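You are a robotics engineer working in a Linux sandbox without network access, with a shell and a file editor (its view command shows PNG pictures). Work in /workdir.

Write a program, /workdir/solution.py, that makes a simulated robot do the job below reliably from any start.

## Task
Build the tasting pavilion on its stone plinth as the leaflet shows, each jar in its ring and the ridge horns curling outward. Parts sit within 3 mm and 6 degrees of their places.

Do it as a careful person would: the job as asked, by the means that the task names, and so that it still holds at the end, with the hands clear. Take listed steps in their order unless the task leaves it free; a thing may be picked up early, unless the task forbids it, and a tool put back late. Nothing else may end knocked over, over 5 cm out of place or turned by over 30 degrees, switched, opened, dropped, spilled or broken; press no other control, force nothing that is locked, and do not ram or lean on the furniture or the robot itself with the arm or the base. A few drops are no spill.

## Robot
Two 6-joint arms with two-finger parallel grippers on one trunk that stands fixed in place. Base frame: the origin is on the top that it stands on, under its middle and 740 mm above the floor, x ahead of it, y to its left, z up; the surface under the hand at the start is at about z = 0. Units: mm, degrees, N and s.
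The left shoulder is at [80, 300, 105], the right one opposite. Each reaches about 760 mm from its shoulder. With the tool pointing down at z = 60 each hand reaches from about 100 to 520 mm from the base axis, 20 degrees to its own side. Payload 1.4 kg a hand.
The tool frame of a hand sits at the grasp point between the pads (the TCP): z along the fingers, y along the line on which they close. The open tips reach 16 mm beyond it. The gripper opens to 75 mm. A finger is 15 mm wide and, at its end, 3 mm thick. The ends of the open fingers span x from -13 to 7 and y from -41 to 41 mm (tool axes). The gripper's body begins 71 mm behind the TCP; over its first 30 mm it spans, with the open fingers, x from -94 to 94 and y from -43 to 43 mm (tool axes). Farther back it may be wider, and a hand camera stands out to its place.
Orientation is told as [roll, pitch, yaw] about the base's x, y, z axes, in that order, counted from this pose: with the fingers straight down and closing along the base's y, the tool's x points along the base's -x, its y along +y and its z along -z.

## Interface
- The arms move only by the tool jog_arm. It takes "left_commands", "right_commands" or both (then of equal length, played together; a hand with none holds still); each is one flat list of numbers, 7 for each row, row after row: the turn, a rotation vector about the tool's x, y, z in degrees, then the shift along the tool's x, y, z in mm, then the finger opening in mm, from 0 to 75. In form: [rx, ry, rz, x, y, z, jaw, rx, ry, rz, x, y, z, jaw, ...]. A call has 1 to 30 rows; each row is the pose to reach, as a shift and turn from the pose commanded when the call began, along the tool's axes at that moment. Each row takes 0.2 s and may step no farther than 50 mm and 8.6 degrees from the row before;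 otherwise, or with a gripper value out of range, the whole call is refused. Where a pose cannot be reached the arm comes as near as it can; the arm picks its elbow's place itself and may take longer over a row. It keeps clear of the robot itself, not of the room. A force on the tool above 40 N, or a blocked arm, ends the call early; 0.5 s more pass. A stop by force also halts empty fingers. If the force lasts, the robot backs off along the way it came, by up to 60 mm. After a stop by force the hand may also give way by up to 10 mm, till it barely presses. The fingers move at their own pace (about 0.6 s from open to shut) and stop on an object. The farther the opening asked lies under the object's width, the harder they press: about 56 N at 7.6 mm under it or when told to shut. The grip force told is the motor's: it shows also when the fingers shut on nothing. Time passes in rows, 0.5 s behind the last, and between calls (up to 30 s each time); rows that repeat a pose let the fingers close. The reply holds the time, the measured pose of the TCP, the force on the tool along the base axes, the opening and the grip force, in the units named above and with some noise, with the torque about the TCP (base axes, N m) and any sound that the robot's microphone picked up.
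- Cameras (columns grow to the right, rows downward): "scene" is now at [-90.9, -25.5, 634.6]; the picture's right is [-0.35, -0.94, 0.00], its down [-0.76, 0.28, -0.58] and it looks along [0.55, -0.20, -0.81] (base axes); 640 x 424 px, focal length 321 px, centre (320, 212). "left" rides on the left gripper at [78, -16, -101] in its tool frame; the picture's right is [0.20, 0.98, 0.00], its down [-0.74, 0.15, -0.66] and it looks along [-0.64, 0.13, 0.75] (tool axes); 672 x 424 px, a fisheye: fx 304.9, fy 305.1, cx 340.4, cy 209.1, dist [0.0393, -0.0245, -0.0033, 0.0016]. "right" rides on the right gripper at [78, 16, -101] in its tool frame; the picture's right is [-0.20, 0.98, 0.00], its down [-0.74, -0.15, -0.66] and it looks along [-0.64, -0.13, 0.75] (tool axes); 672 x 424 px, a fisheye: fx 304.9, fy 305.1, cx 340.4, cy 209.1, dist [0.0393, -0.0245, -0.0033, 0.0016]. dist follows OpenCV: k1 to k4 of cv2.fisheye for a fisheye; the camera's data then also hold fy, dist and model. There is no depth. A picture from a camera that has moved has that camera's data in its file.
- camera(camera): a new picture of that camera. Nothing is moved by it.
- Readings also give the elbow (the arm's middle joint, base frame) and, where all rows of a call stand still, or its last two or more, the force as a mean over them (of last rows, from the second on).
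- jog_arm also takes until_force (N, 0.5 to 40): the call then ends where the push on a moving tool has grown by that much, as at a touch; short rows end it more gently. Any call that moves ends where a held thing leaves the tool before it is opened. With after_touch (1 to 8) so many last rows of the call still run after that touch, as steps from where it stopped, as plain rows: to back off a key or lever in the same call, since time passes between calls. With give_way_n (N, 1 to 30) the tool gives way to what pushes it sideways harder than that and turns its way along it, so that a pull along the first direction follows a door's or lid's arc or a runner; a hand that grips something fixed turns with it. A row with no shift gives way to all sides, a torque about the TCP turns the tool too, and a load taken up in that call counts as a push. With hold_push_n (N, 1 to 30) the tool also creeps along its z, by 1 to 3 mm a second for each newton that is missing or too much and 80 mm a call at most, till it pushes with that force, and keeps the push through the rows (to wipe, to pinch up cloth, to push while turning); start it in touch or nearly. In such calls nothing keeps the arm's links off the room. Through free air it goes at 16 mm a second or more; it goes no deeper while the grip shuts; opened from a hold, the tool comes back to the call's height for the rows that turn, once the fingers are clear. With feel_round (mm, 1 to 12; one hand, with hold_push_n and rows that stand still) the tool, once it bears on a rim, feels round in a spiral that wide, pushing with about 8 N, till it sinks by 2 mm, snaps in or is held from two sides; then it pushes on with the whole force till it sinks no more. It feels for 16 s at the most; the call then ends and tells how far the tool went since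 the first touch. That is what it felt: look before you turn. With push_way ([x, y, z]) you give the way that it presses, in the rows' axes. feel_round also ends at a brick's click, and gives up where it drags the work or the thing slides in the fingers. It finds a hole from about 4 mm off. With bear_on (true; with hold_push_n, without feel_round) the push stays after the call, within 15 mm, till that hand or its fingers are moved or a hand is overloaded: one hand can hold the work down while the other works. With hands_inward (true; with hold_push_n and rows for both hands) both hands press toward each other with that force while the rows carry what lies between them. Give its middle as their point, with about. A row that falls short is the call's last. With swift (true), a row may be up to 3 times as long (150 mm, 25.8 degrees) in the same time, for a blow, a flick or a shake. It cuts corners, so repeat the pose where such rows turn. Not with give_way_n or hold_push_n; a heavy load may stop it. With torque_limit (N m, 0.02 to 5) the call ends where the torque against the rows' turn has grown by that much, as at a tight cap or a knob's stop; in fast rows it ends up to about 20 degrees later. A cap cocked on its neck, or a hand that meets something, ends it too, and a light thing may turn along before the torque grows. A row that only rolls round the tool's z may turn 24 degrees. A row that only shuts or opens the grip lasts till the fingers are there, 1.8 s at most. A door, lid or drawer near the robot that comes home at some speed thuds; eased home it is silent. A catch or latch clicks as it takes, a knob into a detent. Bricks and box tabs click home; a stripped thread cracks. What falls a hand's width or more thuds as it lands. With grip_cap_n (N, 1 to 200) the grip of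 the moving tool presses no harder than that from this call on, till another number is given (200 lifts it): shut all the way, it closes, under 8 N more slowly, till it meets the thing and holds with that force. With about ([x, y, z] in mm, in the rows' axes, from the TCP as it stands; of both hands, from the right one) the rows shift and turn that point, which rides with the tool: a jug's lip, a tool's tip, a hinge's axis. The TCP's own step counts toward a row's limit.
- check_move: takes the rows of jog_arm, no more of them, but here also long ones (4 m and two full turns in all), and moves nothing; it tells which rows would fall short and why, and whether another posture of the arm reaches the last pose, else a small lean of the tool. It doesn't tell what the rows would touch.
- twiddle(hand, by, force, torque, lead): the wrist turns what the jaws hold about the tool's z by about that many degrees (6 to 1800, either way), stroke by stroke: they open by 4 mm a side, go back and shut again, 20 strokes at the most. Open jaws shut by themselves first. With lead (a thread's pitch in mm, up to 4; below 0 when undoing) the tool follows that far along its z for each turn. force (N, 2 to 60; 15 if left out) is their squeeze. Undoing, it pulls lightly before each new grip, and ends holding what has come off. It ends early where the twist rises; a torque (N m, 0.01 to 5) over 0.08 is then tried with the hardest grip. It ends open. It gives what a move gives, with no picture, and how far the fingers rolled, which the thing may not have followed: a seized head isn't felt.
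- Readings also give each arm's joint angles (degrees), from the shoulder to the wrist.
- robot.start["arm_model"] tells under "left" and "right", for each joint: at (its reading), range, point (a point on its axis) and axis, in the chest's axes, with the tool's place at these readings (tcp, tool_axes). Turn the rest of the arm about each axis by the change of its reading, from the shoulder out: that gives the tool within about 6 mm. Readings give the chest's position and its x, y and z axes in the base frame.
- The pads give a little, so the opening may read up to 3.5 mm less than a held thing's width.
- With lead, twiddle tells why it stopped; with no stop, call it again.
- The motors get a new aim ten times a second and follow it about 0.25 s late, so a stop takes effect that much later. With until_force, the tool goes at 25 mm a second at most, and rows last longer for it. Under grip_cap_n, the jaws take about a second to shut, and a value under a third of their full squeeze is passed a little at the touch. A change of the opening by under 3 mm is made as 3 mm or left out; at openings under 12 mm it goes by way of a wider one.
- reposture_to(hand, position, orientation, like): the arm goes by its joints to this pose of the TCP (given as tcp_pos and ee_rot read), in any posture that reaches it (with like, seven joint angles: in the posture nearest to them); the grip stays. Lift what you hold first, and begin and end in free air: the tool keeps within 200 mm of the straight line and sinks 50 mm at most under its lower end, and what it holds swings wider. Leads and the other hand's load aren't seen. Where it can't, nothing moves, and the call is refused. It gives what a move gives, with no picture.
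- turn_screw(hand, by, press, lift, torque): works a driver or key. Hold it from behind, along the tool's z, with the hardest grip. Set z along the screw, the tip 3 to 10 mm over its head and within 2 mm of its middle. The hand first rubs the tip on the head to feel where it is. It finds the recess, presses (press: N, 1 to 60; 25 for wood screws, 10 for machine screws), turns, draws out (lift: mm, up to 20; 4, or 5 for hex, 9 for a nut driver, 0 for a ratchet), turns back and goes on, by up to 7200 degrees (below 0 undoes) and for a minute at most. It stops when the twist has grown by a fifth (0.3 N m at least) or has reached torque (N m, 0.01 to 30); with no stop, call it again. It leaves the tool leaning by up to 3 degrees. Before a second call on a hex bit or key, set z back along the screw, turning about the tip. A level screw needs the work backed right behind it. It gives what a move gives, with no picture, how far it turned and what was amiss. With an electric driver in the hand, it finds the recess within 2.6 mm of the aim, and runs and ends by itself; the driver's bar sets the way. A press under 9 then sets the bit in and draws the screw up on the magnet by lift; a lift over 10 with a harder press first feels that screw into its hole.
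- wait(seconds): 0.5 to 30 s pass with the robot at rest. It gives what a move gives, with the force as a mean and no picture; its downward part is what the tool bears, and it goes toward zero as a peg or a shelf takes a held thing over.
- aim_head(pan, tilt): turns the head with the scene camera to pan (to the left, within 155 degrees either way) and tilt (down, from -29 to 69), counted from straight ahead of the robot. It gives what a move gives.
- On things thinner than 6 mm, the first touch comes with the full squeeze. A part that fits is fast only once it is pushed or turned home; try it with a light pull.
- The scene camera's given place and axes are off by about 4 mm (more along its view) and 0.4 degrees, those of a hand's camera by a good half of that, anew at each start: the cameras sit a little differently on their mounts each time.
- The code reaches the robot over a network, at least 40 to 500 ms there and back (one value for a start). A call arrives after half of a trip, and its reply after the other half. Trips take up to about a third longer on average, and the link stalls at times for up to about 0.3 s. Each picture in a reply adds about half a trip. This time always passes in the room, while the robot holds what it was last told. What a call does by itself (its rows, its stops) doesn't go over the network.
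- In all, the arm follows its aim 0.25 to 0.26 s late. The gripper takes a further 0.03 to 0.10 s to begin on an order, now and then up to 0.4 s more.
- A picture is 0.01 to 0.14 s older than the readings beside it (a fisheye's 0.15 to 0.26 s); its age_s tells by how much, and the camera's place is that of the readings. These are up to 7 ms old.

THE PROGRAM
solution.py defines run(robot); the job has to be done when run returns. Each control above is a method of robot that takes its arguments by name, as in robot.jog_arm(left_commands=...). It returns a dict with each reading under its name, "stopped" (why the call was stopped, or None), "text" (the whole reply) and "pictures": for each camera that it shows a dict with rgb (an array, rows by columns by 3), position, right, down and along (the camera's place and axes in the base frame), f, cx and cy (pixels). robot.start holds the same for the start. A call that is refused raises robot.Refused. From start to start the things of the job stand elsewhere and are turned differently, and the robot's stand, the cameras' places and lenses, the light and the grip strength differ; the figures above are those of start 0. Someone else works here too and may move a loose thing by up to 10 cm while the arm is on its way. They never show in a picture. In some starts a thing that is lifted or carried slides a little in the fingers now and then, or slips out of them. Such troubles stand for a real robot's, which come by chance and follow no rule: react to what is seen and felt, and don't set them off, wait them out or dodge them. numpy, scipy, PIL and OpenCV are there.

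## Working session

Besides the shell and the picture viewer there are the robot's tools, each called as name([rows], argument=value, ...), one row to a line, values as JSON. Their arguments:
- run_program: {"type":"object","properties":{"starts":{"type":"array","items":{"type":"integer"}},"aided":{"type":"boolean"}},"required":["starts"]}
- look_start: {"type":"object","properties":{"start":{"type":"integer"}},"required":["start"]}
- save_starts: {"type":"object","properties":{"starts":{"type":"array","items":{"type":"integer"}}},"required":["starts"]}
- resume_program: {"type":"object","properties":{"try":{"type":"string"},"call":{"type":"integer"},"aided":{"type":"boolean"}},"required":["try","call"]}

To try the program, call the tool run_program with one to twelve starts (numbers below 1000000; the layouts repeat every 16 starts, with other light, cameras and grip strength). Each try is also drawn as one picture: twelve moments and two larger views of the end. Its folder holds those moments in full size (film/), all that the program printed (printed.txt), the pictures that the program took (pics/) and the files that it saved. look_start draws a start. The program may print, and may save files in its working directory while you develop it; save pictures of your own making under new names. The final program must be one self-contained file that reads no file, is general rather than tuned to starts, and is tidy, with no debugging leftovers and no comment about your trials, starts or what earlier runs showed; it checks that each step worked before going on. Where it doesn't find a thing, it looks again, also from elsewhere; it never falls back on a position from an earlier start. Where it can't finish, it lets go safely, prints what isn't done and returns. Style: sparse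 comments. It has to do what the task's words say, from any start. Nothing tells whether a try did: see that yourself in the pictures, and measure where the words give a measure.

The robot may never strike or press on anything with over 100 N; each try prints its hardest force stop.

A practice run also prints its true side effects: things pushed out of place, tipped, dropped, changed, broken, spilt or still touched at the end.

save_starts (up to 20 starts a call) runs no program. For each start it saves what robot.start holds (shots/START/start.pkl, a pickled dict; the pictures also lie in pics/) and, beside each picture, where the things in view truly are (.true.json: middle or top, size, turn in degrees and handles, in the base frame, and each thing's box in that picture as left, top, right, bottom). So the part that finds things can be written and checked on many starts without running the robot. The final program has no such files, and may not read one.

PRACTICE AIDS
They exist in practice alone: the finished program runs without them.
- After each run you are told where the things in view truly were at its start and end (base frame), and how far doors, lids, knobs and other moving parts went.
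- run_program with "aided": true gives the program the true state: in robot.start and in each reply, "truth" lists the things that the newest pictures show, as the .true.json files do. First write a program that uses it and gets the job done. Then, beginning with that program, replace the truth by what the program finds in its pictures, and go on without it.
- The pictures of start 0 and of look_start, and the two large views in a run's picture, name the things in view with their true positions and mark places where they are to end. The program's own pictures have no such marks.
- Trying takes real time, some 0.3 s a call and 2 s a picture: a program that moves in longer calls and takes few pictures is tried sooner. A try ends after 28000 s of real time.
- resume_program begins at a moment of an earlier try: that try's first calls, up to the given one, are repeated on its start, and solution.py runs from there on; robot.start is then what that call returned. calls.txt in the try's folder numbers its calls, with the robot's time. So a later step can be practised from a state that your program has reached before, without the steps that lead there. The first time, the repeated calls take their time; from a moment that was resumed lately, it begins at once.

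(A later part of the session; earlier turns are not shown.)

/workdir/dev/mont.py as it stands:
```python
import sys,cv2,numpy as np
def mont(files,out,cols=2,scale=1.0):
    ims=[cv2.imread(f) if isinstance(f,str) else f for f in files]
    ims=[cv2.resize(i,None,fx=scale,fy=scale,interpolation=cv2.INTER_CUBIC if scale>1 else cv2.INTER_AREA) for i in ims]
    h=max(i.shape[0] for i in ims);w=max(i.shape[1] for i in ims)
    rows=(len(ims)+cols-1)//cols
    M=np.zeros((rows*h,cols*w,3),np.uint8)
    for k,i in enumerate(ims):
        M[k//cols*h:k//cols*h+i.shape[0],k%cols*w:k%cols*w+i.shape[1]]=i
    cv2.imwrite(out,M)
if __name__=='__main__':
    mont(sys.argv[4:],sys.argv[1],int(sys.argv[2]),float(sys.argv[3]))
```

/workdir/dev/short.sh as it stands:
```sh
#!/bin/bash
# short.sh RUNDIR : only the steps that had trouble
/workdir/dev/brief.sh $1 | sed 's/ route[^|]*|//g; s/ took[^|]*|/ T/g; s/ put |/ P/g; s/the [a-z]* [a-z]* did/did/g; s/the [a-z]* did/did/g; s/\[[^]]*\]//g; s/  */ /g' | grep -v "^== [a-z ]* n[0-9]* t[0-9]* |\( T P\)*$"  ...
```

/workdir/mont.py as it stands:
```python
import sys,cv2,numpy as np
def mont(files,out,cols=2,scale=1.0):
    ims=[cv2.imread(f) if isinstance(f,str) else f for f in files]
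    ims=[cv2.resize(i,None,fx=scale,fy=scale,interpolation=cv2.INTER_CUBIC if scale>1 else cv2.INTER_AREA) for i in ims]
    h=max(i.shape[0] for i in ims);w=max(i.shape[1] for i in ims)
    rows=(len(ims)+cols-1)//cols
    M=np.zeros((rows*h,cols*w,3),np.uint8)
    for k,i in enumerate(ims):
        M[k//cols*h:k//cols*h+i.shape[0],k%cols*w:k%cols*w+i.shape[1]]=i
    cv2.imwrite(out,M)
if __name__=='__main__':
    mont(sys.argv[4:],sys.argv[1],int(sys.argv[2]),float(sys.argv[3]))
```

```bash
cd /workdir && for s in 52 59; do echo "#### $s"; dev/short.sh 018_start$s 700 2>/dev/null || dev/short.sh runs/018_start$s 700; done; cat dev/brief.sh
```

```text
#### 52
== long beam n279 t597 | T NOTE 294 jog_arm stopped in row 5 (right hand): the held thing left the tool; the commanded pose is now the measured one | T P T P
== long beam n365 t776 | T P 38 no way to bring the long beam |Stopped: the long beam would not go into its place. Not done: long beam, short beam, short beam, wide roof, steep roof, horn, horn, sign. |DONE 440 895.4 860 ['Stopped: the long beam would not go into its place. Not done: long beam, short beam, short beam, wide roof, steep roof, horn, hor |
#### 59
== long beam n275 t631 | T P find long beam False |
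== long beam n308 t707 | find long beam False |the long beam is not where it was | 2 find long beam False | find long beam | 39 no way to bring the long beam |Stopped: the long beam would not go into its place. Not done: long beam, short beam, short beam, wide roof, steep roof, horn, horn, sign. |DONE 359 837.5 815 ['Stopped: the long beam would not go into its place. Not done: long beam, short beam, short beam, wide roof, steep roof, horn, hor |
#!/bin/bash
# brief.sh RUNDIR : the story of a run in few lines
grep -v "look \|  off \|doubt\|route - \|release\|^  File\|^    \|Traceback" /workdir/runs/$1/story.txt | sed 's/; trying again//; s/ real[0-9]*//; s/in hand//; s/  */ /g' | cut -c1-150 | uniq -c | sed 's/^ *1 //' | awk '/^==/{printf "\n"} {printf "%s |", $0} END{print ""}' | sed 's/ put [a-z ]*\[[^]]*\]/ put/g'
```

```bash
cd /workdir && awk '/^== long beam/{f=1} f' runs/018_start52/story.txt | cut -c1-170 | uniq -c | head -90; echo; awk '/^== long beam n308/{f=1} f' runs/018_start59/story.txt | cut -c1-200 | uniq -c | head -30
```

```text
      1 == long beam n279 t597 real572
      1     look 96 n280 scene 
      1   route r32:1@[389.  15.] r32:8l6@[ 369. -250.]
      1     look 97 n282 right long(159,0.78,0.93,2.6)
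      1     look 98 n284 right long(146,0.75,0.96,1.6)
      1     look 99 n286 right long(158,0.74,0.97,0.9)
      1       off h0.0: side 190.91 up -0.67
      1       off h0.0: side 193.20 up 15.62
      1       off h0.0: side 192.60 up 32.03
      1     look 100 n293 right long(115,0.73,0.97,1.6)
      1   took long beam 16.8 in hand [ 0.77  0.03 -0.06 -0.08 -0.2  -0.32]
      1   route - r*:7l6@[ 369. -250.]
      1    NOTE 294 jog_arm stopped in row 5 (right hand): the held thing left the tool; the commanded pose is now the measured one ["right joints allow a turn about the tool's z
      1 stopped in row 5 (right hand): the held thing left the tool; the commanded pose is now the measured one; trying again
      1 the long beam has slipped from the fingers
      1     look 101 n295 right 
      1   find long beam [418.05 -29.55   8.97   1.43  89.99  -1.43]
      1     look 102 n296 scene 
      1   route l24:-0@[216. 250.] l24:1@[140.  80.] r39:3@[140.  80.] r39:7l6@[ 369. -250.]
      1     look 103 n301 left long(63,0.76,0.96,3.1)
      1     look 104 n303 left long(179,0.73,0.96,2.6)
      1     look 105 n305 left long(191,0.69,0.95,3.1)
      1       off h0.0: side 190.90 up 0.00
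      1       off h0.0: side 190.78 up 22.52
      1     look 106 n309 left long(120,0.72,0.92,4.4)
      1   took long beam 17.0 in hand [ 0.03 -0.23 -1.23 -0.75  0.84 -0.01]
      1   route - l*:2@[140.  40.] r39:3@[140.  40.] r39:7l6@[ 369. -250.]
      1     look 107 n312 left long(126,0.64,0.95,1.2)
      1     look 108 n314 left long(127,0.70,0.93,0.5)
      1       off h16.0: side 3.08 up 26.63
      1       off h16.0: side 0.98 up 17.61
      1       off h7.6: side 0.80 up 7.71
      1       off h-0.8: side 1.44 up 1.51
      1       off h0.0: side 1.44 up 1.51
      1       off h0.0: side 1.46 up 1.35
      1       off h0.0: side 1.38 up 1.28
      1   release [1.38 1.28] [-0.3, 0.2, 7.3]
      1     look 109 n322 left long(191,0.71,0.96,2.2)
      1   put long beam [ 0.07 -0.93  0.01  0.   -0.01 -0.63]
      1     look 110 n323 scene 
      1   route r46:2@[140.  39.] r46:7l6@[ 368. -249.]
      1     look 111 n329 right long(79,0.78,0.97,1.8)
      1     look 112 n331 right long(124,0.73,0.98,1.4)
      1     look 113 n333 right long(131,0.71,0.99,2.0)
      1       off h0.0: side 0.39 up -0.59
      1       off h0.0: side 0.88 up 18.93
      1     look 114 n337 right long(109,0.71,0.98,2.0)
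      1   took long beam 17.2 in hand [-0.92  0.07 -1.31  0.3   0.29 -0.12]
      1   route - r*:4l6@[ 368. -249.]
      1     look 115 n339 right plin!(0,0.00,0.00,0.0) long(112,0.65,0.99,0.8)
      1     look 116 n341 right plin(162,0.73,0.82,0.8) long(112,0.71,0.99,0.3)
      1     look 117 n343 scene plin(269,0.78,0.90,0.2) long(57,0.76,0.75,1.1)
      1     look 118 n344 right plin(166,0.71,0.88,0.3) long(111,0.71,0.99,0.1)
      1     look 119 n347 left plin(316,0.69,0.94,1.8) long(115,0.70,0.88,1.1)
      1       off h28.5: side 8.49 up 28.90
      1       off h28.5: side 2.22 up 29.64
      1       off h28.5: side 2.91 up 26.98
      1       off h28.5: side 1.20 up 29.93
      1       off h28.5: side 2.53 up 27.86
      1       off h28.5: side 0.63 up 28.63
      1       off h21.2: side 0.58 up 21.96
      1       off h13.8: side 0.71 up 13.57
      1       off h6.5: side 0.60 up 7.32
      1       off h-0.8: side 0.84 up 0.44
      1       off h0.0: side 0.84 up 0.44
      1       off h0.0: side 0.72 up 0.24
      1     look 120 n361 right plin(167,0.72,0.95,1.0) long(109,0.66,0.99,0.3)
      2       off h0.0: side 1.22 up 0.11
      1   release [1.22 0.11] [-0.9, 0.1, 1.0]
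      1     look 121 n364 right plin(254,0.74,0.84,2.1) long(163,0.75,0.97,2.2)
      1   put long beam [-0.14  0.48  0.14 -0.42 -1.11  0.07]
      1     look 122 n365 scene 
      1 == long beam n365 t776 real733
      1     look 123 n366 scene 
      1   route l50:6@[419. -28.] l50:10@[ 272. -249.]
      1     look 124 n372 left long(94,0.76,0.95,2.0)
      1     look 125 n374 left long(161,0.70,0.99,1.3)
      1     look 126 n376 left long(173,0.68,0.99,0.8)
      1       off h0.0: side 190.49 up -0.45
      1       off h0.0: side 191.22 up 23.20
      1     look 127 n382 left long(119,0.71,0.90,1.6)
      1   took long beam 10.8 in hand [-0.79 -0.12 -0.78 -0.24  0.41  0.2 ]
      1   route - l*:3@[ 268. -250.]
      1     look 128 n384 left plin(223,0.68,0.87,1.6) long(120,0.76,0.88,0.7)
      1     look 129 n386 left plin(393,0.65,0.97,1.7) long(120,0.74,0.85,0.3)
      1     look 130 n388 scene plin(88,0.77,0.90,1.2) long(70,0.77,0.85,0.8)
      1     look 131 n389 left plin(394,0.67,0.97,1.0) long(118,0.74,0.85,0.2)
      1       off h28.5: side 0.93 up 35.29
      1       off h28.5: side 1.37 up 27.12
      1       off h28.5: side 0.38 up 30.21

      1 == long beam n308 t707 real655
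      1     look 109 n309 scene long!(64,0.12,0.00,1.5)
      1   find long beam False
      1   route r40:3@[ 107. -102.] r40:6l2@[ 225. -252.]
      1     look 110 n311 right long!(18,0.01,0.00,0.5)
      1 the long beam is not where it was; trying again
      1     look 111 n312 right 
      1   find long beam False
      1     look 112 n315 scene 
      1   find long beam False
      1     look 113 n318 right 
      1   find long beam [ 307.58  -45.94    8.98 -126.83    0.98  126.83]
      1     look 114 n319 scene 
      1 no way to bring the long beam; trying again
      1     look 115 n320 scene 
      1 no way to bring the long beam; trying again
      1     look 116 n321 scene 
      1 no way to bring the long beam; trying again
      1     look 117 n322 scene 
      1 no way to bring the long beam; trying again
      1     look 118 n323 scene 
      1 no way to bring the long beam; trying again
      1     look 119 n324 scene 
      1 no way to bring the long beam; trying again
      1     look 120 n325 scene 
      1 no way to bring the long beam; trying again
      1     look 121 n326 scene 
      1 no way to bring the long beam; trying again
      1     look 122 n327 scene 
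      1 no way to bring the long beam; trying again
```

View /workdir/runs/018_start59/film.png

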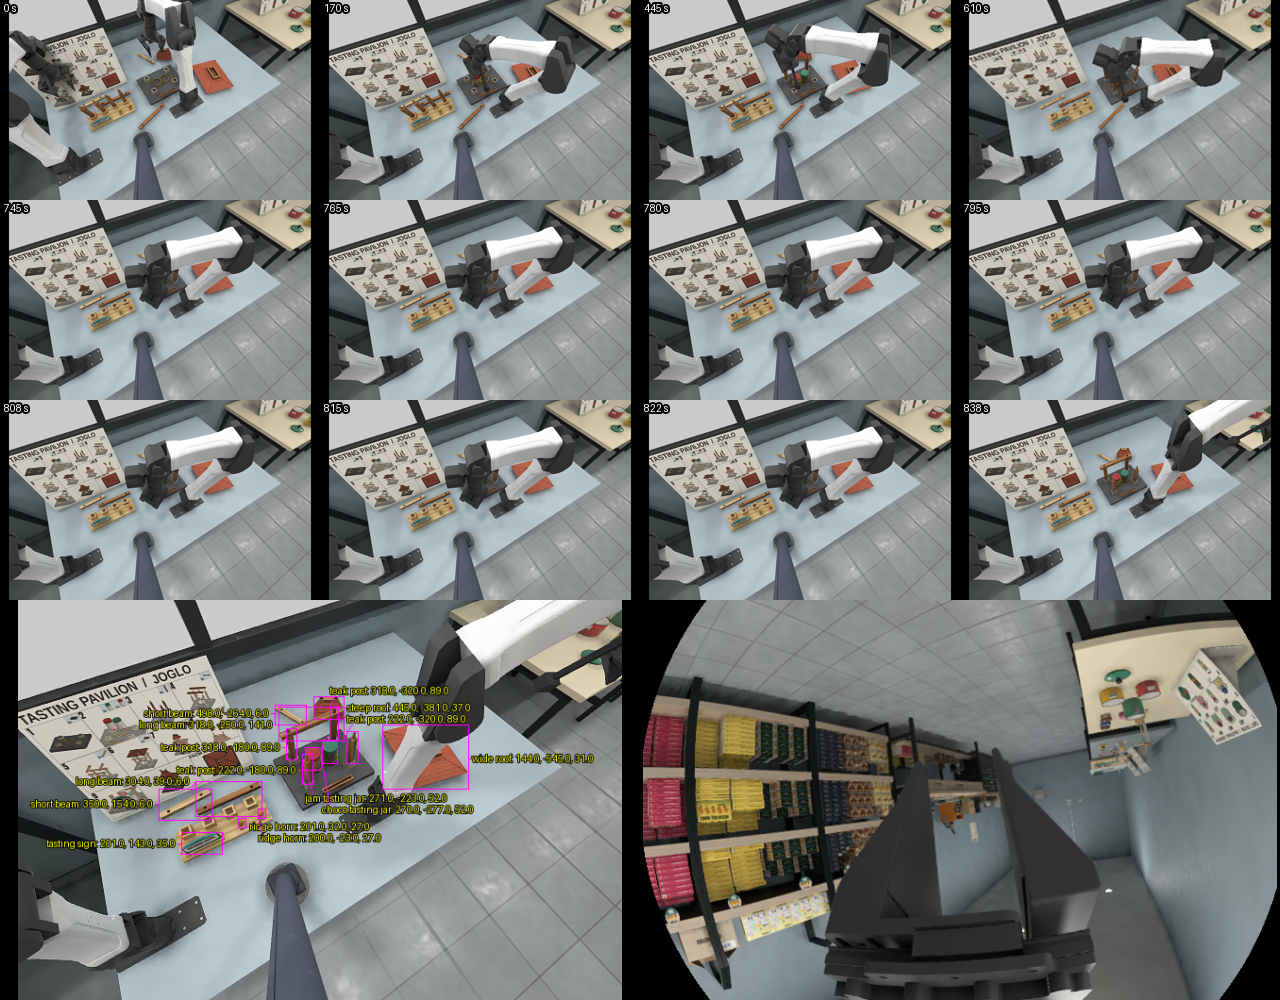

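```bash
cd /workdir && head -40 runs/018_start59/story.txt | cut -c1-200; echo ...; awk '/^== long beam n275/{f=1} f' runs/018_start59/story.txt | cut -c1-200 | head -14; grep -n "long" runs/018_start59/story.txt | head -30 | cut -c1-200
```

```text
    look 5 n11 right plin(1014,0.75,0.97,1.9)
    look 6 n14 right plin(930,0.74,0.95,1.7)
    look 7 n17 right plin(944,0.72,0.95,2.1)
    look 8 n20 right plin(959,0.74,0.96,1.4)
    look 9 n22 right rack(639,0.67,0.96,3.2)
    look 10 n25 right wide(348,0.77,0.90,2.4)
    look 11 n27 right plin(1065,0.73,0.90,1.0)
    look 12 n31 left rack(525,0.72,0.81,1.7)
    look 13 n33 left plin(945,0.74,0.94,2.7)
    look 14 n35 left rack(628,0.72,0.96,1.1)
    look 15 n38 left plin(804,0.72,0.93,2.7)
    look 16 n40 left rack(400,0.71,0.91,2.6)
    look 17 n43 left plin(798,0.71,0.95,2.0)
== red jar n45 t140 real113
    look 18 n46 scene 
  route r2:-1@[ 323. -433.] r2:-0@[ 273. -225.]
    look 19 n49 right red (29,0.79,0.97,0.4)
    look 20 n51 right red (73,0.74,0.96,0.9)
    look 21 n53 right red (75,0.73,0.95,3.2)
      off h0.0: side 17.25 up -0.50
      off h0.0: side 20.82 up 19.17
    look 22 n57 right red (68,0.66,0.67,1.8)
  took red jar 42.7 in hand [-0.06 -0.14 -0.87  0.    1.72 -0.01]
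  route - r*:-0@[ 273. -225.]
    look 23 n59 right plin(428,0.75,1.00,0.8) red (66,0.69,0.65,0.5)
    look 24 n61 right plin(788,0.71,0.99,1.2) red (66,0.63,0.69,0.2)
    look 25 n63 scene plin(239,0.80,0.87,0.1) red !(8,0.78,0.41,0.7)
    look 26 n64 right plin(810,0.71,0.98,0.7) red (67,0.65,0.69,0.1)
    look 27 n67 left plin(642,0.72,0.94,2.5) red (24,0.72,1.00,1.1)
      off h11.0: side 0.67 up 13.83
      off h11.0: side 1.19 up 12.41
      off h11.0: side 0.61 up 9.81
      off h11.0: side 0.91 up 12.29
      off h11.0: side 0.70 up 11.00
      off h11.0: side 0.91 up 10.21
      off h5.1: side 0.59 up 4.84
      off h-0.8: side 0.50 up 0.75
      off h0.0: side 0.50 up 0.75
      off h0.0: side 0.47 up 0.46
    look 28 n80 right plin(844,0.71,0.98,0.8) red (68,0.66,0.70,0.6)
...
== long beam n275 t631 real584
    look 96 n276 scene 
  route r40:4@[ 105. -103.] r40:5l2@[ 321. -251.]
    look 97 n278 right long(121,0.78,0.95,0.9)
    look 98 n280 right long(111,0.72,1.00,0.8)
    look 99 n282 right long(92,0.73,0.99,1.9)
      off h0.0: side 0.71 up -0.00
      off h0.0: side 2.60 up 21.81
    look 100 n286 right long(111,0.74,0.98,0.7)
  took long beam 16.8 in hand [-0.13 -0.05 -0.06 -0.05 -0.3  -0.07]
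  route - r*:3l2@[ 321. -251.]
    look 101 n288 right plin!(2,0.00,0.00,0.0) long(112,0.75,0.98,0.2) long!(73,0.04,0.00,0.5)
    look 102 n290 right plin(135,0.76,0.87,1.6) long(112,0.67,0.98,0.3) long!(90,0.04,0.00,0.9)
    look 103 n292 scene plin(246,0.79,0.87,0.1) long(54,0.79,0.84,0.6) long!(64,0.07,0.00,0.8)
213:== long beam n275 t631 real584
216:    look 97 n278 right long(121,0.78,0.95,0.9)
217:    look 98 n280 right long(111,0.72,1.00,0.8)
218:    look 99 n282 right long(92,0.73,0.99,1.9)
221:    look 100 n286 right long(111,0.74,0.98,0.7)
222:  took long beam 16.8 in hand [-0.13 -0.05 -0.06 -0.05 -0.3  -0.07]
224:    look 101 n288 right plin!(2,0.00,0.00,0.0) long(112,0.75,0.98,0.2) long!(73,0.04,0.00,0.5)
225:    look 102 n290 right plin(135,0.76,0.87,1.6) long(112,0.67,0.98,0.3) long!(90,0.04,0.00,0.9)
226:    look 103 n292 scene plin(246,0.79,0.87,0.1) long(54,0.79,0.84,0.6) long!(64,0.07,0.00,0.8)
227:    look 104 n293 right plin(146,0.76,0.91,2.5) long(111,0.68,0.97,0.2) long!(91,0.04,0.00,0.5)
228:    look 105 n296 left plin(45,0.78,0.97,0.9) long(192,0.79,0.88,0.9)
237:    look 106 n304 right plin(155,0.75,0.91,0.4) long(108,0.69,0.98,0.4) long!(104,0.04,0.00,0.4)
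241:    look 107 n307 right plin(125,0.74,0.84,1.3) long(132,0.72,0.99,3.6) long!(90,0.03,0.00,0.8)
242:  put long beam [-0.15 -0.09  0.18 -0.26 -1.94 -0.34]
243:    look 108 n308 scene long!(64,0.07,0.00,0.5)
244:  find long beam False
245:== long beam n308 t707 real655
246:    look 109 n309 scene long!(64,0.12,0.00,1.5)
247:  find long beam False
249:    look 110 n311 right long!(18,0.01,0.00,0.5)
250:the long beam is not where it was; trying again
252:  find long beam False
254:  find long beam False
256:  find long beam [ 307.58  -45.94    8.98 -126.83    0.98  126.83]
258:no way to bring the long beam; trying again
260:no way to bring the long beam; trying again
262:no way to bring the long beam; trying again
264:no way to bring the long beam; trying again
266:no way to bring the long beam; trying again
268:no way to bring the long beam; trying again
```

```bash
cd /workdir && cat src/e_world.py; cat dev/ck.py dev/z.py
```

```text
# ---------------------------------------------------------------- what is where

ON_TABLE = np.array([1, 1, .05, .03, .03, 1])
IN_SEAT = np.array([.6, .6, .2, .6, .6, 2.5])
IN_HAND = np.array([.7, .35, .7, .25, 1.2, .25])


class World:
    def __init__(self, robot):
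        self.robot, self.filter = robot, Filter()
        self.arms = [Arm(name, self.filter) for name in ('right', 'left')]
        self.head = Head(self.filter)
        kinds = ['plinth', 'rack', 'leaflet', 'wide roof', 'steep roof', 'red jar', 'green jar', 'sign']
        kinds += ['long beam', 'short beam', 'horn'] * 2 + ['post'] * 4
        self.bodies = [Body(kind, self.filter) for kind in kinds]
        self.plinth, self.rack, self.leaflet = self.bodies[:3]
        for kind, (seats, _) in RACKED.items():
            for body, seat in zip(self.all(kind), seats):
                body.put(self.rack, seat, IN_SEAT)
        self.table = np.ones(GRID.shape[:2], bool)
        self.read(robot.start)
        for arm in self.arms:
            arm.anchor()

    def all(self, kind):
        return [body for body in self.bodies if body.kind == kind]

    def other(self, arm):
        return self.arms[arm is self.arms[0]]

    def read(self, reply):
        self.reply = reply
        for arm in self.arms:
            T = shift(*reply[arm.name + '_tcp_pos'])
            T[:3, :3] = Rotation.from_euler('xyz', reply[arm.name + '_ee_rot'], degrees=True).as_matrix()
            arm.moved(arm.angles(T @ DOWN)[0])
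            arm.jaw = reply[arm.name + '_grip_width']

    def shapes(self, *without):
        return [(body.shape, body.pose()) for body in self.bodies if body.known() and body not in without]

    def wall(self):
        """Nothing is known of the room behind the farthest thing, so the arms stay short of it."""
        return max([600.] + [carry(T, shape.corners)[:, 0].max() + (0 if shape is self.leaflet.shape else 80)
                             for shape, T in self.shapes(*(arm.held for arm in self.arms))])

    def on_table(self, points):
        cells = ((points[..., :2] - GRID[0, 0]) / CELL).astype(int).clip(0, np.array(GRID.shape[:2]) - 1)
        return self.table[cells[..., 0], cells[..., 1]]

    def map_table(self, views):
        """The table is what looks like it all around the robot, and whatever that encloses."""
        bare = cv2.erode(np.uint8(Evidence(views, self.shapes()).plane('table', 0) > .3), np.ones((5, 5)))
        _, labels, stats, _ = cv2.connectedComponentsWithStats(bare)
        cells = np.argwhere(labels == 1 + stats[1:, cv2.CC_STAT_AREA].argmax())
        self.table = cv2.fillConvexPoly(bare * 0, cv2.convexHull(cells[:, ::-1].astype(np.int32)), 1) > 0

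    def gap(self, points, within, without=()):
        """Distance of each point from the nearest thing."""
        out = np.array(np.broadcast_to(within, len(points)), float)
        for shape, T in self.shapes(*without):
            near = np.flatnonzero(abs(points - carry(T, shape.middle[None])).max(1) < shape.radius + out)
            if len(near):
                out[near] = shape.distance(carry(inv(T), points[near]), out[near])
        return out

    def shows(self, eye, point, *without):
        """Whether no thing stands between an eye and a point."""
        return not any(shape.hides(place_of(inv(T) @ eye), carry(inv(T), point[None]), 14) for shape, T in self.shapes(*without))

    def picture(self, source, picture=None):
        picture = picture or self.robot.camera(camera=source.name)['pictures'][source.name]
        T = shift(*picture['position'])
        T[:3, :3] = Rotation.from_matrix(np.transpose([picture[k] for k in ('right', 'down', 'along')])).as_matrix()
        if source is not self.head:
            source.moved(source.angles(T @ inv(MOUNTS[source.name]))[0])
        else:
            if norm(amount(inv(source.given) @ T)[3:]) > 2:
                self.filter.forget(source.slot, np.diag(source.DOUBT ** 2), .9)
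            source.given = T
        return View(picture, source, self.arms)

    def belief(self, view, T, jacobian, shape):
        """How a shape's pose in the view hangs on the filter's errors, and its covariance."""
        A = adjoint(inv(T)) @ (jacobian - view.source.jacobian(view.source.eye))
        noise = spread(np.repeat([.12, .05 + 6 / shape.radius], 3), shift(*shape.middle))
        return A, A @ self.filter.P @ A.T + noise

    def match(self, view, body, extra=0.):
        A, S = self.belief(view, body.pose(), body.jacobian(), body.shape)
        return Match(view, body.shape, body.pose(), S + extra, view.blockers + self.shapes(body)).fit(), A

    def learn(self, view, match, A):
        self.filter.update(A, match.S, match.move, match.information)
        view.locate()

    def measure(self, view, body):
        """Fits the body, and tries it as nudged where it isn't as believed or where a second eye sees it held."""
        across = view.fisheye and isinstance(body.parent, Arm) and body.parent is not view.source
        if across:
            body.loosen(.03)
        match, A = self.match(view, body)
        if match.size > 12 and (across or not match.good() or match.surprise() > 4):
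            again, _ = self.match(view, body, body.nudge())
            if again.good() and again.merit() > match.merit() + (.02 if across else .05) and again.surprise() < 4:
                body.loosen()
                match = again
        if match.good() and match.surprise() < 6 and (match.support > .49 or body.parent is not view.source):
            if body.parent is view.source:
                body.looks += 1
                match.discount(1 / body.looks ** 2)
            self.learn(view, match, A)
            match.used = True
        if across:
            body.looks = 3
        return match

    def look(self, source, first=(), picture=None):
        view = self.picture(source, picture)
        known = [body for body in self.bodies if body.known() and body is not self.leaflet]
        known.sort(key=lambda body: (body not in first, body is not self.plinth, -body.shape.radius))
        view.matches = {body: self.measure(view, body) for body in known if body in first or not view.fisheye
                        or norm(place_of(body.pose()) - place_of(view.pose)) < 520}
        return view

    def fit_fingers(self, view):
        arm = view.source
        for side, shape in FINGERS.items():
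            T = arm.pose() @ shift(y=side * arm.jaw / 2)
            A, S = self.belief(view, T, arm.jacobian(), shape)
            match = Match(view, shape, T, S, [(PALM, arm.pose() @ shift(z=4))]).fit()
            if match.support > .55 and match.surprise() < 5:
                self.learn(view, match, A)

    def find(self, body, views, near=None, within=160., fallen=False):
        """Looks for a thing that lies on the table, and takes the best fit if it is a good one."""
        body.parent = body.local = None
        evidence = Evidence(views, self.shapes())
        reach = np.min([norm(GRID - (60, y), axis=2) for y in (-300, 300)], 0)
        allowed = (reach < 820) & (reach > 70) & (GRID[..., 0] > 20) & (norm(GRID, axis=2) > 70)
        if near is not None:
            allowed &= norm(GRID - near[:2], axis=2) < within
        pieces = [(body.shape, SAME)] + [(b.shape, b.local) for b in self.bodies if b.parent is body]
        found = []
        for rest, period in rests(body.kind)[:None if fallen else 1]:
            marks = leaflet_pattern() if body is self.leaflet else pattern([(s, rest @ T) for s, T in pieces])
            found += [(score, T @ rest) for score, T in evidence.candidates(marks, period, allowed)]
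        if body is self.leaflet:
            if found[0][0] > .45:
                body.put(None, found[0][1], ON_TABLE)
            return body.known()
        best, vague = (0, None), ON_TABLE * [4, 4, 1, 1, 1, max(4, 250 / body.shape.radius)]
        for score, T in found:
            if score > max(.2, .6 * max(s for s, _ in found)) and self.gap(carry(T, body.shape.cloud), 5., [body]).min() > -4:
                body.put(None, T, vague)
                matches = [self.match(view, body)[0] for view in views]
                merit = score + max((m.support + m.colour for m in matches if m.good() and len(m.skin) > 12), default=-9)
                if merit > best[0]:
                    best = merit, T
                body.local = None
        if best[1] is None:
            return False
        body.put(None, best[1], vague)
        for view in views:
            self.measure(view, body)
        return True


from core import *
import built,io
def ckpt(run,s,n):
    class U(pickle.Unpickler):
        def persistent_load(s,p):return SHAPES[p[1]] if p[0]=='s' else getattr(built,p[1])
    B,kind=U(open(f'/workdir/runs/{run:03d}_start{s}/ck_{n}.pkl','rb')).load()
    return B,B.world,B.plan
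def desc(h,b):
    return f"{h.arm.name[0]}{GRIPS[b.kind].index(h.grip) if h.grip in GRIPS[b.kind] else '*'}:{h.cost:.0f}{f'l{h.lean}' if h.lean else ''}@{place_of(h.seat.pose()).round()[:2]}" if h else '-'
def at(run,s,n,i=-1):
    B,W,P=ckpt(run,s,n);st=load(run,str(s))[i];st=st.get('post',st['pre'])
    for a,q,j,er in zip(W.arms,st['q'],st['jaw'],st['err']):a.q,a.jaw,a.error=q,j,er.copy()
    for b,(k,T,p,l) in zip(W.bodies,st['bodies']):
        b.local=l;b.parent=None if p is None else W.arms[p=='left'] if p in('left','right') else W.all(p)[0]
    return B,W,P
from core import *
import sys
L=load(int(sys.argv[1]),sys.argv[2]);kind=sys.argv[3];R=int(sys.argv[4])
o=[]
for i in map(int,sys.argv[5:]):
    W,v=restore(L[i],'post')
    c=[(b,p) for b,(k,T,p,l) in zip(W.bodies,L[i].get('post',L[i]['pre'])['bodies']) if k==kind and T is not None]
    c.sort(key=lambda bp:(bp[1] not in('right','left'),norm(place_of(bp[0].pose())-place_of(W.arms[0].pose()))))
    b=c[0][0];u=v.project(carry(b.pose(),b.shape.middle[None]))[0]
    h,w=v.rgb.shape[:2]
    if v.fisheye:u=np.array([w-1,h-1])-u
    x,y=int(np.clip(u[0],R,w-R)),int(np.clip(u[1],R,h-R))
    s=max(2,330//R)
    im=overlay(v,W.shapes(),s,(x-R,y-R,x+R,y+R));cv2.putText(im,str(i),(5,20),0,.7,(0,255,255),2);o.append(im)
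mont(o,'../v/a.png',2 if len(o)in(2,4) else 3)
```

```bash
cd /workdir && cat src/d_vision.py; cat dev/core.py
```

```text
# ---------------------------------------------------------------- vision

# Each material lies along a line in (log red/green, log blue/green), counted from the table's tint:
# the line's ends, its width and the range of log brightness.
COLOURS = {'table': ((-.03, .02), (.02, -.01), .05, (-.7, .5)),
           'stone': ((.05, 0), (.11, -.04), .06, (-1.6, -.3)),
           'sand': ((.11, -.12), (.17, -.24), .07, (-1.8, .5)),
           'paper': ((.08, -.06), (.12, -.12), .05, (-.6, .7)),
           'pine': ((.18, -.23), (.33, -.5), .065, (-1.5, .6)),
           'teak': ((.33, -.29), (.5, -.58), .075, (-2.2, .1)),
           'gold': ((.28, -.55), (.45, -1.2), .13, (-2, .3)),
           'tile': ((.56, -.24), (.76, -.35), .11, (-1.8, .2)),
           'red': ((.5, -.03), (1.1, -.1), .11, (-2.3, .3)),
           'green': ((-.25, -.14), (-.65, -.3), .11, (-2.2, .2)),
           'teal': ((-.65, -.1), (.11, -.12), .09, (-2, .6))}


def sample(image, u):
    u = np.asarray(u, np.float32)
    flat = u.reshape(-1, u.shape[-2], 2)
    out = cv2.remap(image, flat[..., 0], flat[..., 1], cv2.INTER_LINEAR, borderMode=cv2.BORDER_REPLICATE)
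    return out.reshape(u.shape[:-1] + image.shape[2:])


class View:
    """One picture, with what the robot itself hides in it."""

    def __init__(self, picture, source, arms):
        self.source, self.fisheye = source, 'dist' in picture
        self.rgb = cv2.GaussianBlur(picture['rgb'].astype(np.float32), (0, 0), .5)
        self.focal = np.array([picture['f'], picture.get('fy', picture['f'])])
        self.centre, self.dist = np.array([picture['cx'], picture['cy']]), picture.get('dist')
        self.postures, self.cache = [(arm, arm.q, arm.jaw) for arm in arms], {}
        self.locate()

    def locate(self):
        self.pose = self.source.eye()
        self.blockers, spheres = [], [(MAST[:, :3], MAST[:, 3] - 10)] if self.fisheye else []
        for arm, q, jaw in self.postures:
            T = arm.pose(q)
            self.blockers += [(FINGERS[s], T @ shift(y=s * jaw / 2)) for s in FINGERS] + [(PALM, T)]
            *links, (centres, radii) = arm.spheres(q, jaw)
            spheres += links[:3] if arm is self.source else links + [(centres[radii > 0], radii[radii > 0])]
        self.balls = np.vstack([c for c, _ in spheres]), np.concatenate([r for _, r in spheres])

    def pixels(self, P):
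        if not self.fisheye:
            return P[..., :2] / np.maximum(P[..., 2:], 1) * self.focal + self.centre
        r = np.hypot(P[..., 0], P[..., 1]) + 1e-9
        angle = np.arctan2(r, P[..., 2])
        bent = np.minimum(angle, 1.3)
        bent = angle * np.polyval([*self.dist[::-1], 1], bent ** 2)
        return P[..., :2] * (bent / r)[..., None] * self.focal + self.centre

    def project(self, points):
        return self.pixels(carry(inv(self.pose), points))

    def shows(self, u):
        inside = ((u > 3) & (u < np.array(self.rgb.shape[1::-1]) - 4)).all(-1)
        return inside & (norm(u - self.centre, axis=-1) < 322) if self.fisheye else inside

    def unhidden(self, points, blockers):
        eye = place_of(self.pose)
        ok = self.shows(self.project(points))
        centres, radii = self.balls[0] - eye, self.balls[1]
        depth = unit(points - eye) @ centres.T
        ok &= ~((depth > 0) & (depth < norm(points - eye, axis=1)[:, None])
                & ((centres ** 2).sum(1) - depth ** 2 < radii ** 2)).any(1)
        for shape, T in blockers:
            back = inv(T)
            ok[ok] = ~shape.hides(place_of(back @ self.pose), carry(back, points[ok]), .8)
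        return ok

    def visible(self, shape, T, blockers):
        """Indices of the edge samples and of the skin samples that show."""
        eye = place_of(inv(T) @ self.pose)
        a, b = (((eye - shape.edge) * n).sum(1) > 0 for n in (shape.left, shape.right))
        edges = np.flatnonzero((a != b) | (shape.sharp & a))
        skin = np.flatnonzero((unit(eye - shape.skin) * shape.facing).sum(1) > .25)
        ok = self.unhidden(carry(T, np.vstack([shape.edge[edges], shape.skin[skin]])), blockers + [(shape, T)])
        edges, skin = edges[ok[:len(edges)]], skin[ok[len(edges):]]
        return edges, (a != b)[edges], skin

    def slopes(self, T, points):
        """Pixels of a body's points and their change with each part of the body's small motion."""
        T = inv(self.pose) @ T
        u = self.pixels(carry(T @ motion(np.vstack([np.zeros(6), np.eye(6) * .01])), points))
        return u[0], (u[1:] - u[0]).transpose(1, 2, 0) / .01

    def edge_maps(self, blur):
        if 0 not in self.cache:
            smooth = cv2.GaussianBlur(self.rgb, (0, 0), .7)
            gx, gy = (cv2.Sobel(smooth, cv2.CV_32F, i, 1 - i, scale=1 / 8) for i in (1, 0))
            xx, yy, xy = (gx * gx).sum(2), (gy * gy).sum(2), (gx * gy).sum(2)
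            strength, angle = (xx + yy) / (xx + yy + 30), np.arctan2(2 * xy, xx - yy)
            self.cache[0] = [strength * np.maximum(np.cos(angle - k * np.pi / 4), 0) ** 2 for k in range(8)]
        if blur not in self.cache:
            self.cache[blur] = np.array([cv2.GaussianBlur(m, (0, 0), blur) for m in self.cache[0]])
        return self.cache[blur]

    def edge_offsets(self, u, normal, sigma):
        """How far along its normal each point lies from the edges near it, and how sure that is."""
        steps = np.arange(-np.ceil(2.5 * sigma) - 2, np.ceil(2.5 * sigma) + 2.1, .5)
        line, side = u[:, None] + steps[:, None] * normal[:, None], normal[:, None, ::-1] * [1.2, -1.2]
        profile = sum(sample(self.rgb, line + k * side) for k in (-1, 0, 1)) / 3
        g = norm(profile[:, 2:] - profile[:, :-2], axis=2)
        before, middle, after = g[:, :-2], g[:, 1:-1], g[:, 2:]
        peak = (middle >= before) & (middle > after) & (middle > 3.5)
        offset = steps[2:-2] + peak * .25 * (before - after) / np.minimum(before + after - 2 * middle, -1e-6)
        weight = peak * middle ** 2 / (middle ** 2 + 144) * np.exp(-offset ** 2 / (2 * sigma ** 2))
        total = weight.sum(1)
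        return (weight * offset).sum(1) / (total + 1e-9), total / (total + .25)

    def colour_map(self, name):
        if 'shade' not in self.cache:
            light = np.log(self.rgb + 6)
            self.cache['shade'] = light @ np.float32([[1, 0, 1 / 3], [-1, -1, 1 / 3], [0, 1, 1 / 3]])
            table = np.mgrid[50:560:12, -600:260:12, 0:1].reshape(3, -1).T.astype(float)
            table = table[self.unhidden(table, self.blockers)]
            if len(table) > 150:
                shade = sample(self.cache['shade'], self.project(table))
                shade = shade[(shade[:, 2] > np.median(shade[:, 2]) - .3) & (shade[:, 0] > -.4)]
                self.source.tints.append(np.median(shade[shade[:, 0] < np.percentile(shade[:, 0], 50)], 0))
            self.tint = np.median(self.source.tints or [(-.08, .02, 5.1)], 0)
        if name not in self.cache:
            start, end, width, (dark, bright) = COLOURS[name]
            shade = self.cache['shade'] - np.float32(self.tint + [*start, 0])
            line = np.float32(end) - np.float32(start)
            off = shade[..., :2] - (shade[..., :2] @ line / (line @ line)).clip(0, 1)[..., None] * line
            glare = shade[..., 2] - shade[..., 2].clip(dark, bright)
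            self.cache[name] = 1 / (1 + ((off * off).sum(2) / width ** 2 + (glare / .15) ** 2) ** 3)
            if name == 'gold':
                shine = (self.rgb[..., 0] > 240) & (self.rgb[..., 1] > 180) & (self.rgb[..., 0] > self.rgb[..., 2] - 3)
                self.cache[name][shine] = .9
        return self.cache[name]


class Match:
    """Fits a shape, believed at the pose T with covariance S, to the edges in a view."""

    def __init__(self, view, shape, T, S, blockers):
        self.view, self.shape, self.T, self.S, self.blockers = view, shape, T, S, blockers
        self.move, self.information = np.zeros(6), np.zeros((6, 6))
        self.support, self.colour, self.used = 0., 0., False
        self.refresh()

    def pose(self):
        return self.T @ motion(self.move)

    def refresh(self):
        self.edges, self.rim, skin = self.view.visible(self.shape, self.pose(), self.blockers)
        self.skin = skin[np.isin(self.shape.colour[skin], list(COLOURS))]
        self.size = self.outline()[3].sum() if len(self.edges) else 0.

    def outline(self):
        """Pixels, slopes, outward normals and weights (one per four pixels) of the visible edges."""
        shape, i, T = self.shape, self.edges, self.pose()
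        u, slopes = self.view.slopes(T, shape.edge[i])
        along, outward = (np.einsum('ijk,ik->ij', slopes[..., :3], v[i])
                          for v in (shape.along, shape.left + shape.right))
        normal = unit(along[:, ::-1] * [1, -1])
        normal *= np.where((normal * outward).sum(1) < 0, -1, 1)[:, None]
        return u, slopes, normal, np.minimum(norm(along, axis=1) / 4, 1)

    def search(self):
        """Tries many poses where the belief is too vague to follow the nearest edges."""
        view, root, tries = self.view, np.linalg.cholesky(self.S), np.zeros((1, 6))
        _, slopes, _, _ = self.outline()
        vague = np.sqrt(((slopes @ root) ** 2).sum((1, 2)).mean())
        scale, rounds = 1.3, 0
        while vague * scale > 1.2 and rounds < 6 and self.size > 5:
            u, slopes, normal, weight = self.outline()
            some = RANDOM.choice(len(u), 160, p=weight / weight.sum())
            tries = np.repeat(tries, 1500 // len(tries), 0)
            tries[1:] += RANDOM.normal(0, scale, (len(tries) - 1, 6))
            moves = tries @ root.T - self.move

            def lookup(u, slopes):
                at = np.rint(u + (moves @ slopes.reshape(-1, 6).T).reshape(len(moves), -1, 2)).astype(int)
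                return at[..., 1].clip(0, view.rgb.shape[0] - 1), at[..., 0].clip(0, view.rgb.shape[1] - 1)

            blur = 3 if vague * scale > 10 else 1.5 if vague * scale > 3 else .7
            direction = np.rint(np.arctan2(normal[some, 1], normal[some, 0]) * 8 / np.pi).astype(int) % 8
            score = view.edge_maps(blur)[(direction, *lookup(u[some], slopes[some]))].mean(1) * (1 + blur / 3)
            skin = self.skin[:80]
            for name in set(self.shape.colour[skin]):
                points = self.shape.skin[skin[self.shape.colour[skin] == name]]
                score += view.colour_map(name)[lookup(*view.slopes(self.pose(), points))].sum(1) / len(skin) * .5
            tries = tries[np.argsort((tries ** 2).sum(1) / 2 - 60 * score)[:25]]
            self.move, scale, rounds = root @ tries[0], scale * .5, rounds + 1
            if rounds % 2 == 0:
                self.refresh()

    def refine(self):
        prior = block_diag(np.linalg.inv(self.S), 1 / .3 ** 2)
        swell = 0.
        for k, sigma in enumerate((2.2, 1.6, 1.2, 1, .8, .8)):
            if k in (0, 3) and self.move.any():
                self.refresh()
            if self.size < 5:
                return
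            u, slopes, normal, weight = self.outline()
            offset, sure = self.view.edge_offsets(u + normal * (swell * self.rim)[:, None], normal, sigma)
            J = np.c_[np.einsum('ij,ijk->ik', normal, slopes), self.rim]
            w = weight * sure / (.5 * sigma) ** 2 / (1 + self.size / 50)
            H = J.T @ (J * w[:, None])
            step = np.linalg.solve(H + prior, J.T @ (w * offset) - prior @ np.r_[self.move, swell])
            self.move, swell = self.move + step[:6], swell + step[6]
        self.information = H[:6, :6] - np.outer(H[6, :6], H[6, :6]) / (H[6, 6] + prior[6, 6])
        weight = weight * np.where(self.rim, 1, .3)
        self.support = (weight * sure).sum() / weight.sum()
        names, points = self.shape.colour[self.skin], self.shape.skin[self.skin]
        u, seen = self.view.project(carry(self.pose(), points)), np.zeros(len(names))
        for name in set(names):
            seen[names == name] = sample(self.view.colour_map(name), u[names == name])
        facing = (unit(place_of(inv(self.pose()) @ self.view.pose) - points) * self.shape.facing[self.skin]).sum(1)
        self.colour = np.average(seen, weights=facing ** 2) if len(names) > 3 else 1.

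    def fit(self):
        if self.size > 5:
            self.search()
            self.refine()
        return self

    def surprise(self):
        return np.sqrt(self.move @ np.linalg.solve(self.S, self.move))

    def discount(self, share):
        """Counts the picture for only a share of its weight."""
        prior = np.linalg.inv(self.S)
        pull = (prior + self.information) @ self.move
        self.information = share * self.information
        self.move = np.linalg.solve(prior + self.information, share * pull)

    def merit(self):
        return self.support + self.colour / 4 - self.surprise() ** 2 / 200

    def good(self):
        return self.size > 8 and self.support > .42 and self.colour > max(.25, 1.5 - 2 * self.support)


CELL = 3.
GRID = np.mgrid[-60:840:CELL, -840:540:CELL].transpose(1, 2, 0)


class Evidence:
    """What colours a set of views shows in level planes over the table, where nothing known covers it."""

    def __init__(self, views, blockers):
        self.views, self.masks, self.cache = views, [], {}
        for view in views:
            mask = np.zeros(view.rgb.shape[:2], np.uint8)
            cv2.circle(mask, view.centre.astype(int), 322 if view.fisheye else 999, 1, -1)
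            outlines = [carry(T, loft.points + (np.roll(loft.points, k, 0) - loft.points) / 2)
                        for shape, T in view.blockers + blockers for loft in shape.lofts for k in (0, 1)]
            outlines = [np.vstack(pair) for pair in zip(outlines[::2], outlines[1::2])]
            ball = np.vstack([np.eye(3), -np.eye(3), unit(np.array(list(itertools.product((-1, 1), repeat=3))))])
            for points in outlines + [c + r * 1.1 * ball for c, r in zip(*view.balls)]:
                points = carry(inv(view.pose), points)
                if points[:, 2].min() > 0:
                    cv2.fillConvexPoly(mask, cv2.convexHull(view.pixels(points).clip(-9999, 9999).astype(np.int32)), 0)
            self.masks.append(mask.astype(np.float32))

    def plane(self, name, z):
        """From -1 (surely another colour) over 0 (unseen) to 1."""
        if z not in self.cache:
            points = np.dstack([GRID, np.full(GRID.shape[:2], z)])
            pixels = [view.project(points) for view in self.views]
            self.cache[z] = [(u, sample(mask, u) * view.shows(u))
                             for u, mask, view in zip(pixels, self.masks, self.views)]
        if (name, z) not in self.cache:
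            total = sum(seen * (2 * sample(view.colour_map(name), u) - 1)
                        for view, (u, seen) in zip(self.views, self.cache[z]))
            self.cache[name, z] = total / np.maximum(sum(seen for _, seen in self.cache[z]), 1)
        return self.cache[name, z]

    def candidates(self, marks, period, allowed, count=4):
        """The likeliest places and turns of a pattern of marks (point, colour, weight) on the table."""
        points, names, weights = (np.array(column) for column in zip(*marks))
        level = 6 if points[:, 2].max() < 80 else 10
        planes = [self.plane(name, level * round(z / level)) for name, z in zip(names, points[:, 2])]
        reach = norm(points[:, :2], axis=1).max()
        pad = int(reach / CELL) + 2
        rows, cols = np.nonzero(allowed)
        r0, r1, c0, c1 = rows.min(), rows.max() + 1, cols.min(), cols.max() + 1
        padded = {id(p): np.pad(p, pad).astype(np.float32) for p in planes}
        yaws = np.arange(*period, min(15, 400 / reach))
        scores = np.zeros((len(yaws), r1 - r0, c1 - c0), np.float32)
        for score, yaw in zip(scores, yaws):
            cells = np.rint(carry(turn(Z, yaw), points)[:, :2] / CELL).astype(int) + pad
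            for (i, j), plane, weight in zip(cells, planes, weights):
                cv2.scaleAdd(padded[id(plane)][r0 + i:r1 + i, c0 + j:c1 + j], weight, score, score)
        best, which, out = np.where(allowed[r0:r1, c0:c1], scores.max(0), -1), scores.argmax(0), []
        for _ in range(count):
            i, j = np.unravel_index(best.argmax(), best.shape)
            out.append((best[i, j], shift(*GRID[r0 + i, c0 + j]) @ turn(Z, yaws[which[i, j]])))
            best[max(i - 4, 0):i + 5, max(j - 4, 0):j + 5] = -1
        return out


def pattern(pieces):
    """Marks for shapes that lie together on the table: their colours, and bare table all around."""
    inside = []
    for k, (shape, T) in enumerate(pieces):
        sky = shape.middle + 900 * T[2, :3]
        up = (shape.facing @ T[2, :3] > -.1) & ~shape.hides(sky, shape.skin + shape.facing, .5)
        for name in sorted(set(shape.colour) & set(COLOURS)):
            i = np.flatnonzero(up & (shape.colour == name))
            i = i[:max(8, 70 * len(i) // up.sum()) // (6 if k else 1)]
            inside += [(p, name) for p in carry(T, shape.skin[i] - 1.5 * shape.facing[i])]
    hull = ConvexHull(carry(pieces[0][1], pieces[0][0].corners)[:, :2])
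    corners = hull.points[hull.vertices]
    sides = np.roll(corners, -1, 0) - corners
    ends = np.cumsum(norm(sides, axis=1))
    marks = [(p, name, .7 / len(inside)) for p, name in inside]
    for s in (np.arange(36) + .5) / 36 * ends[-1]:
        i = np.searchsorted(ends, s)
        along = unit(sides[i])
        marks.append(((*(corners[i] + sides[i] - along * (ends[i] - s) + 7 * along[::-1] * [1, -1]), 0), 'table', .3 / 36))
    return marks


def leaflet_pattern():
    """The sheet's blank margin, with no paper beside it and bare table before it."""
    foot, top = SHAPES['leaflet'].corners[:2] * [1, 0, 1]
    marks = []
    for y in np.linspace(-200, 200, 15):
        marks += [(foot + (top - foot) * 10 / 265 + (0, y, 0), 'paper', 1), (foot + (-10, y, 0), 'table', 1)]
    for z, side in itertools.product(range(20, 240, 30), (-1, 1)):
        p = foot + (top - foot) * z / 265
        marks += [(p + (0, side * 204, 0), 'paper', 1), (p + (0, side * 220, 0), 'paper', -1)]
    return [(p, name, weight / len(marks)) for p, name, weight in marks]


import glob,pickle,json,time,sys
src=''.join(open(f).read() for f in sorted(glob.glob('/workdir/src/[a-z]_*.py')))
open('/workdir/dev/built.py','w').write(src)
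from built import *
from mont import mont
np.set_printoptions(precision=2,suppress=True,linewidth=190)
def campose(p):
    T=shift(*p['position']);T[:3,:3]=Rotation.from_matrix(np.array([p['right'],p['down'],p['along']]).T).as_matrix();return T
def readpose(r,h):
    T=shift(*r[h+'_tcp_pos']);T[:3,:3]=Rotation.from_euler('xyz',r[h+'_ee_rot'],degrees=True).as_matrix();return T@DOWN
NAMES={'teak post':'post','jam tasting jar':'red jar','choco tasting jar':'green jar','ridge horn':'horn','tasting sign':'sign','stone plinth':'plinth','parts holder':'rack'}
def truth(s):
    d={}
    for f in glob.glob(f'/workdir/shots/{s}/pics/*.true.json'):
        for t in json.load(open(f))['things']:d[(NAMES.get(t['name'],t['name']),tuple(t['centre']))]=t
    o=[(k,shift(*c[:2],t['foot_top_z'][0])@turn(Z,t['yaw']+90)@shift(y=6*(k=='horn'))) for (k,c),t in sorted(d.items())]
    P=[T for k,T in o if k=='post'];T=P[0].copy();T[:3,3]=np.mean([place_of(p) for p in P],0)
    return o+[('rack',T@shift(-25,0,-10))]
def overlay(view,items,scale=2,box=None,balls=False):
    im=cv2.resize(np.ascontiguousarray(view.rgb[...,::-1]).astype(np.uint8),None,fx=scale,fy=scale,interpolation=cv2.INTER_CUBIC)
    for k,(sh,T) in enumerate(items):
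        i=view.visible(sh,T,view.blockers+items[:k]+items[k+1:])[0]
        for p in view.project(carry(T,sh.edge[i])):
            x,y=np.round((p+.5)*scale-.5).astype(int);im[y:y+1+(scale>3),x:x+1+(scale>3)]=[(0,255,0),(255,0,255),(255,255,0),(0,255,255)][k%4]
    if balls:
        for c,r in zip(*view.balls):
            u=view.project(c[None])[0];d=norm(c-place_of(view.pose))
            if view.shows(u):cv2.circle(im,tuple(int(v) for v in u*scale),int(r/d*view.focal[0]*scale),(0,0,255),1)
    if view.fisheye:im=im[::-1,::-1]
    if box:im=im[box[1]*scale:box[3]*scale,box[0]*scale:box[2]*scale]
    return np.ascontiguousarray(im)
class R_:pass
def restore(e,which='pre',W=None):
    if W is None:
        r=R_();r.start=pickle.load(open('/workdir/shots/0/start.pkl','rb'));W=World(r)
    s=e.get(which,e['pre'])
    for a,q,j,er in zip(W.arms,s['q'],s['jaw'],s['err']):a.q,a.jaw,a.error=q,j,er.copy()
    W.head.given,W.head.error=s['head']
    for b,(k,T,p,l) in zip(W.bodies,s['bodies']):b.parent,b.local=None,T
    src={'scene':W.head,'right':W.arms[0],'left':W.arms[1]}[e['cam']]
    return W,View(e['pic'],src,W.arms)
def show(L,idx,out='../v/a.png',which='post',scale=1.4,cols=2,box=None):
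    o=[]
    for i in idx:
        W,v=restore(L[i],which);im=overlay(v,W.shapes(),scale if not box else int(scale),box);cv2.putText(im,str(i),(5,20),0,.7,(0,255,255),2);o.append(im)
    mont(o,out,cols)
def load(run,s='*'):
    L=pickle.load(open(glob.glob(f'/workdir/runs/{run:03d}_start{s}/log.pkl')[0],'rb'))
    for e in L:
        if 'jpg' in e['pic']:e['pic']['rgb']=cv2.imdecode(e['pic']['jpg'],1)
    return L
```

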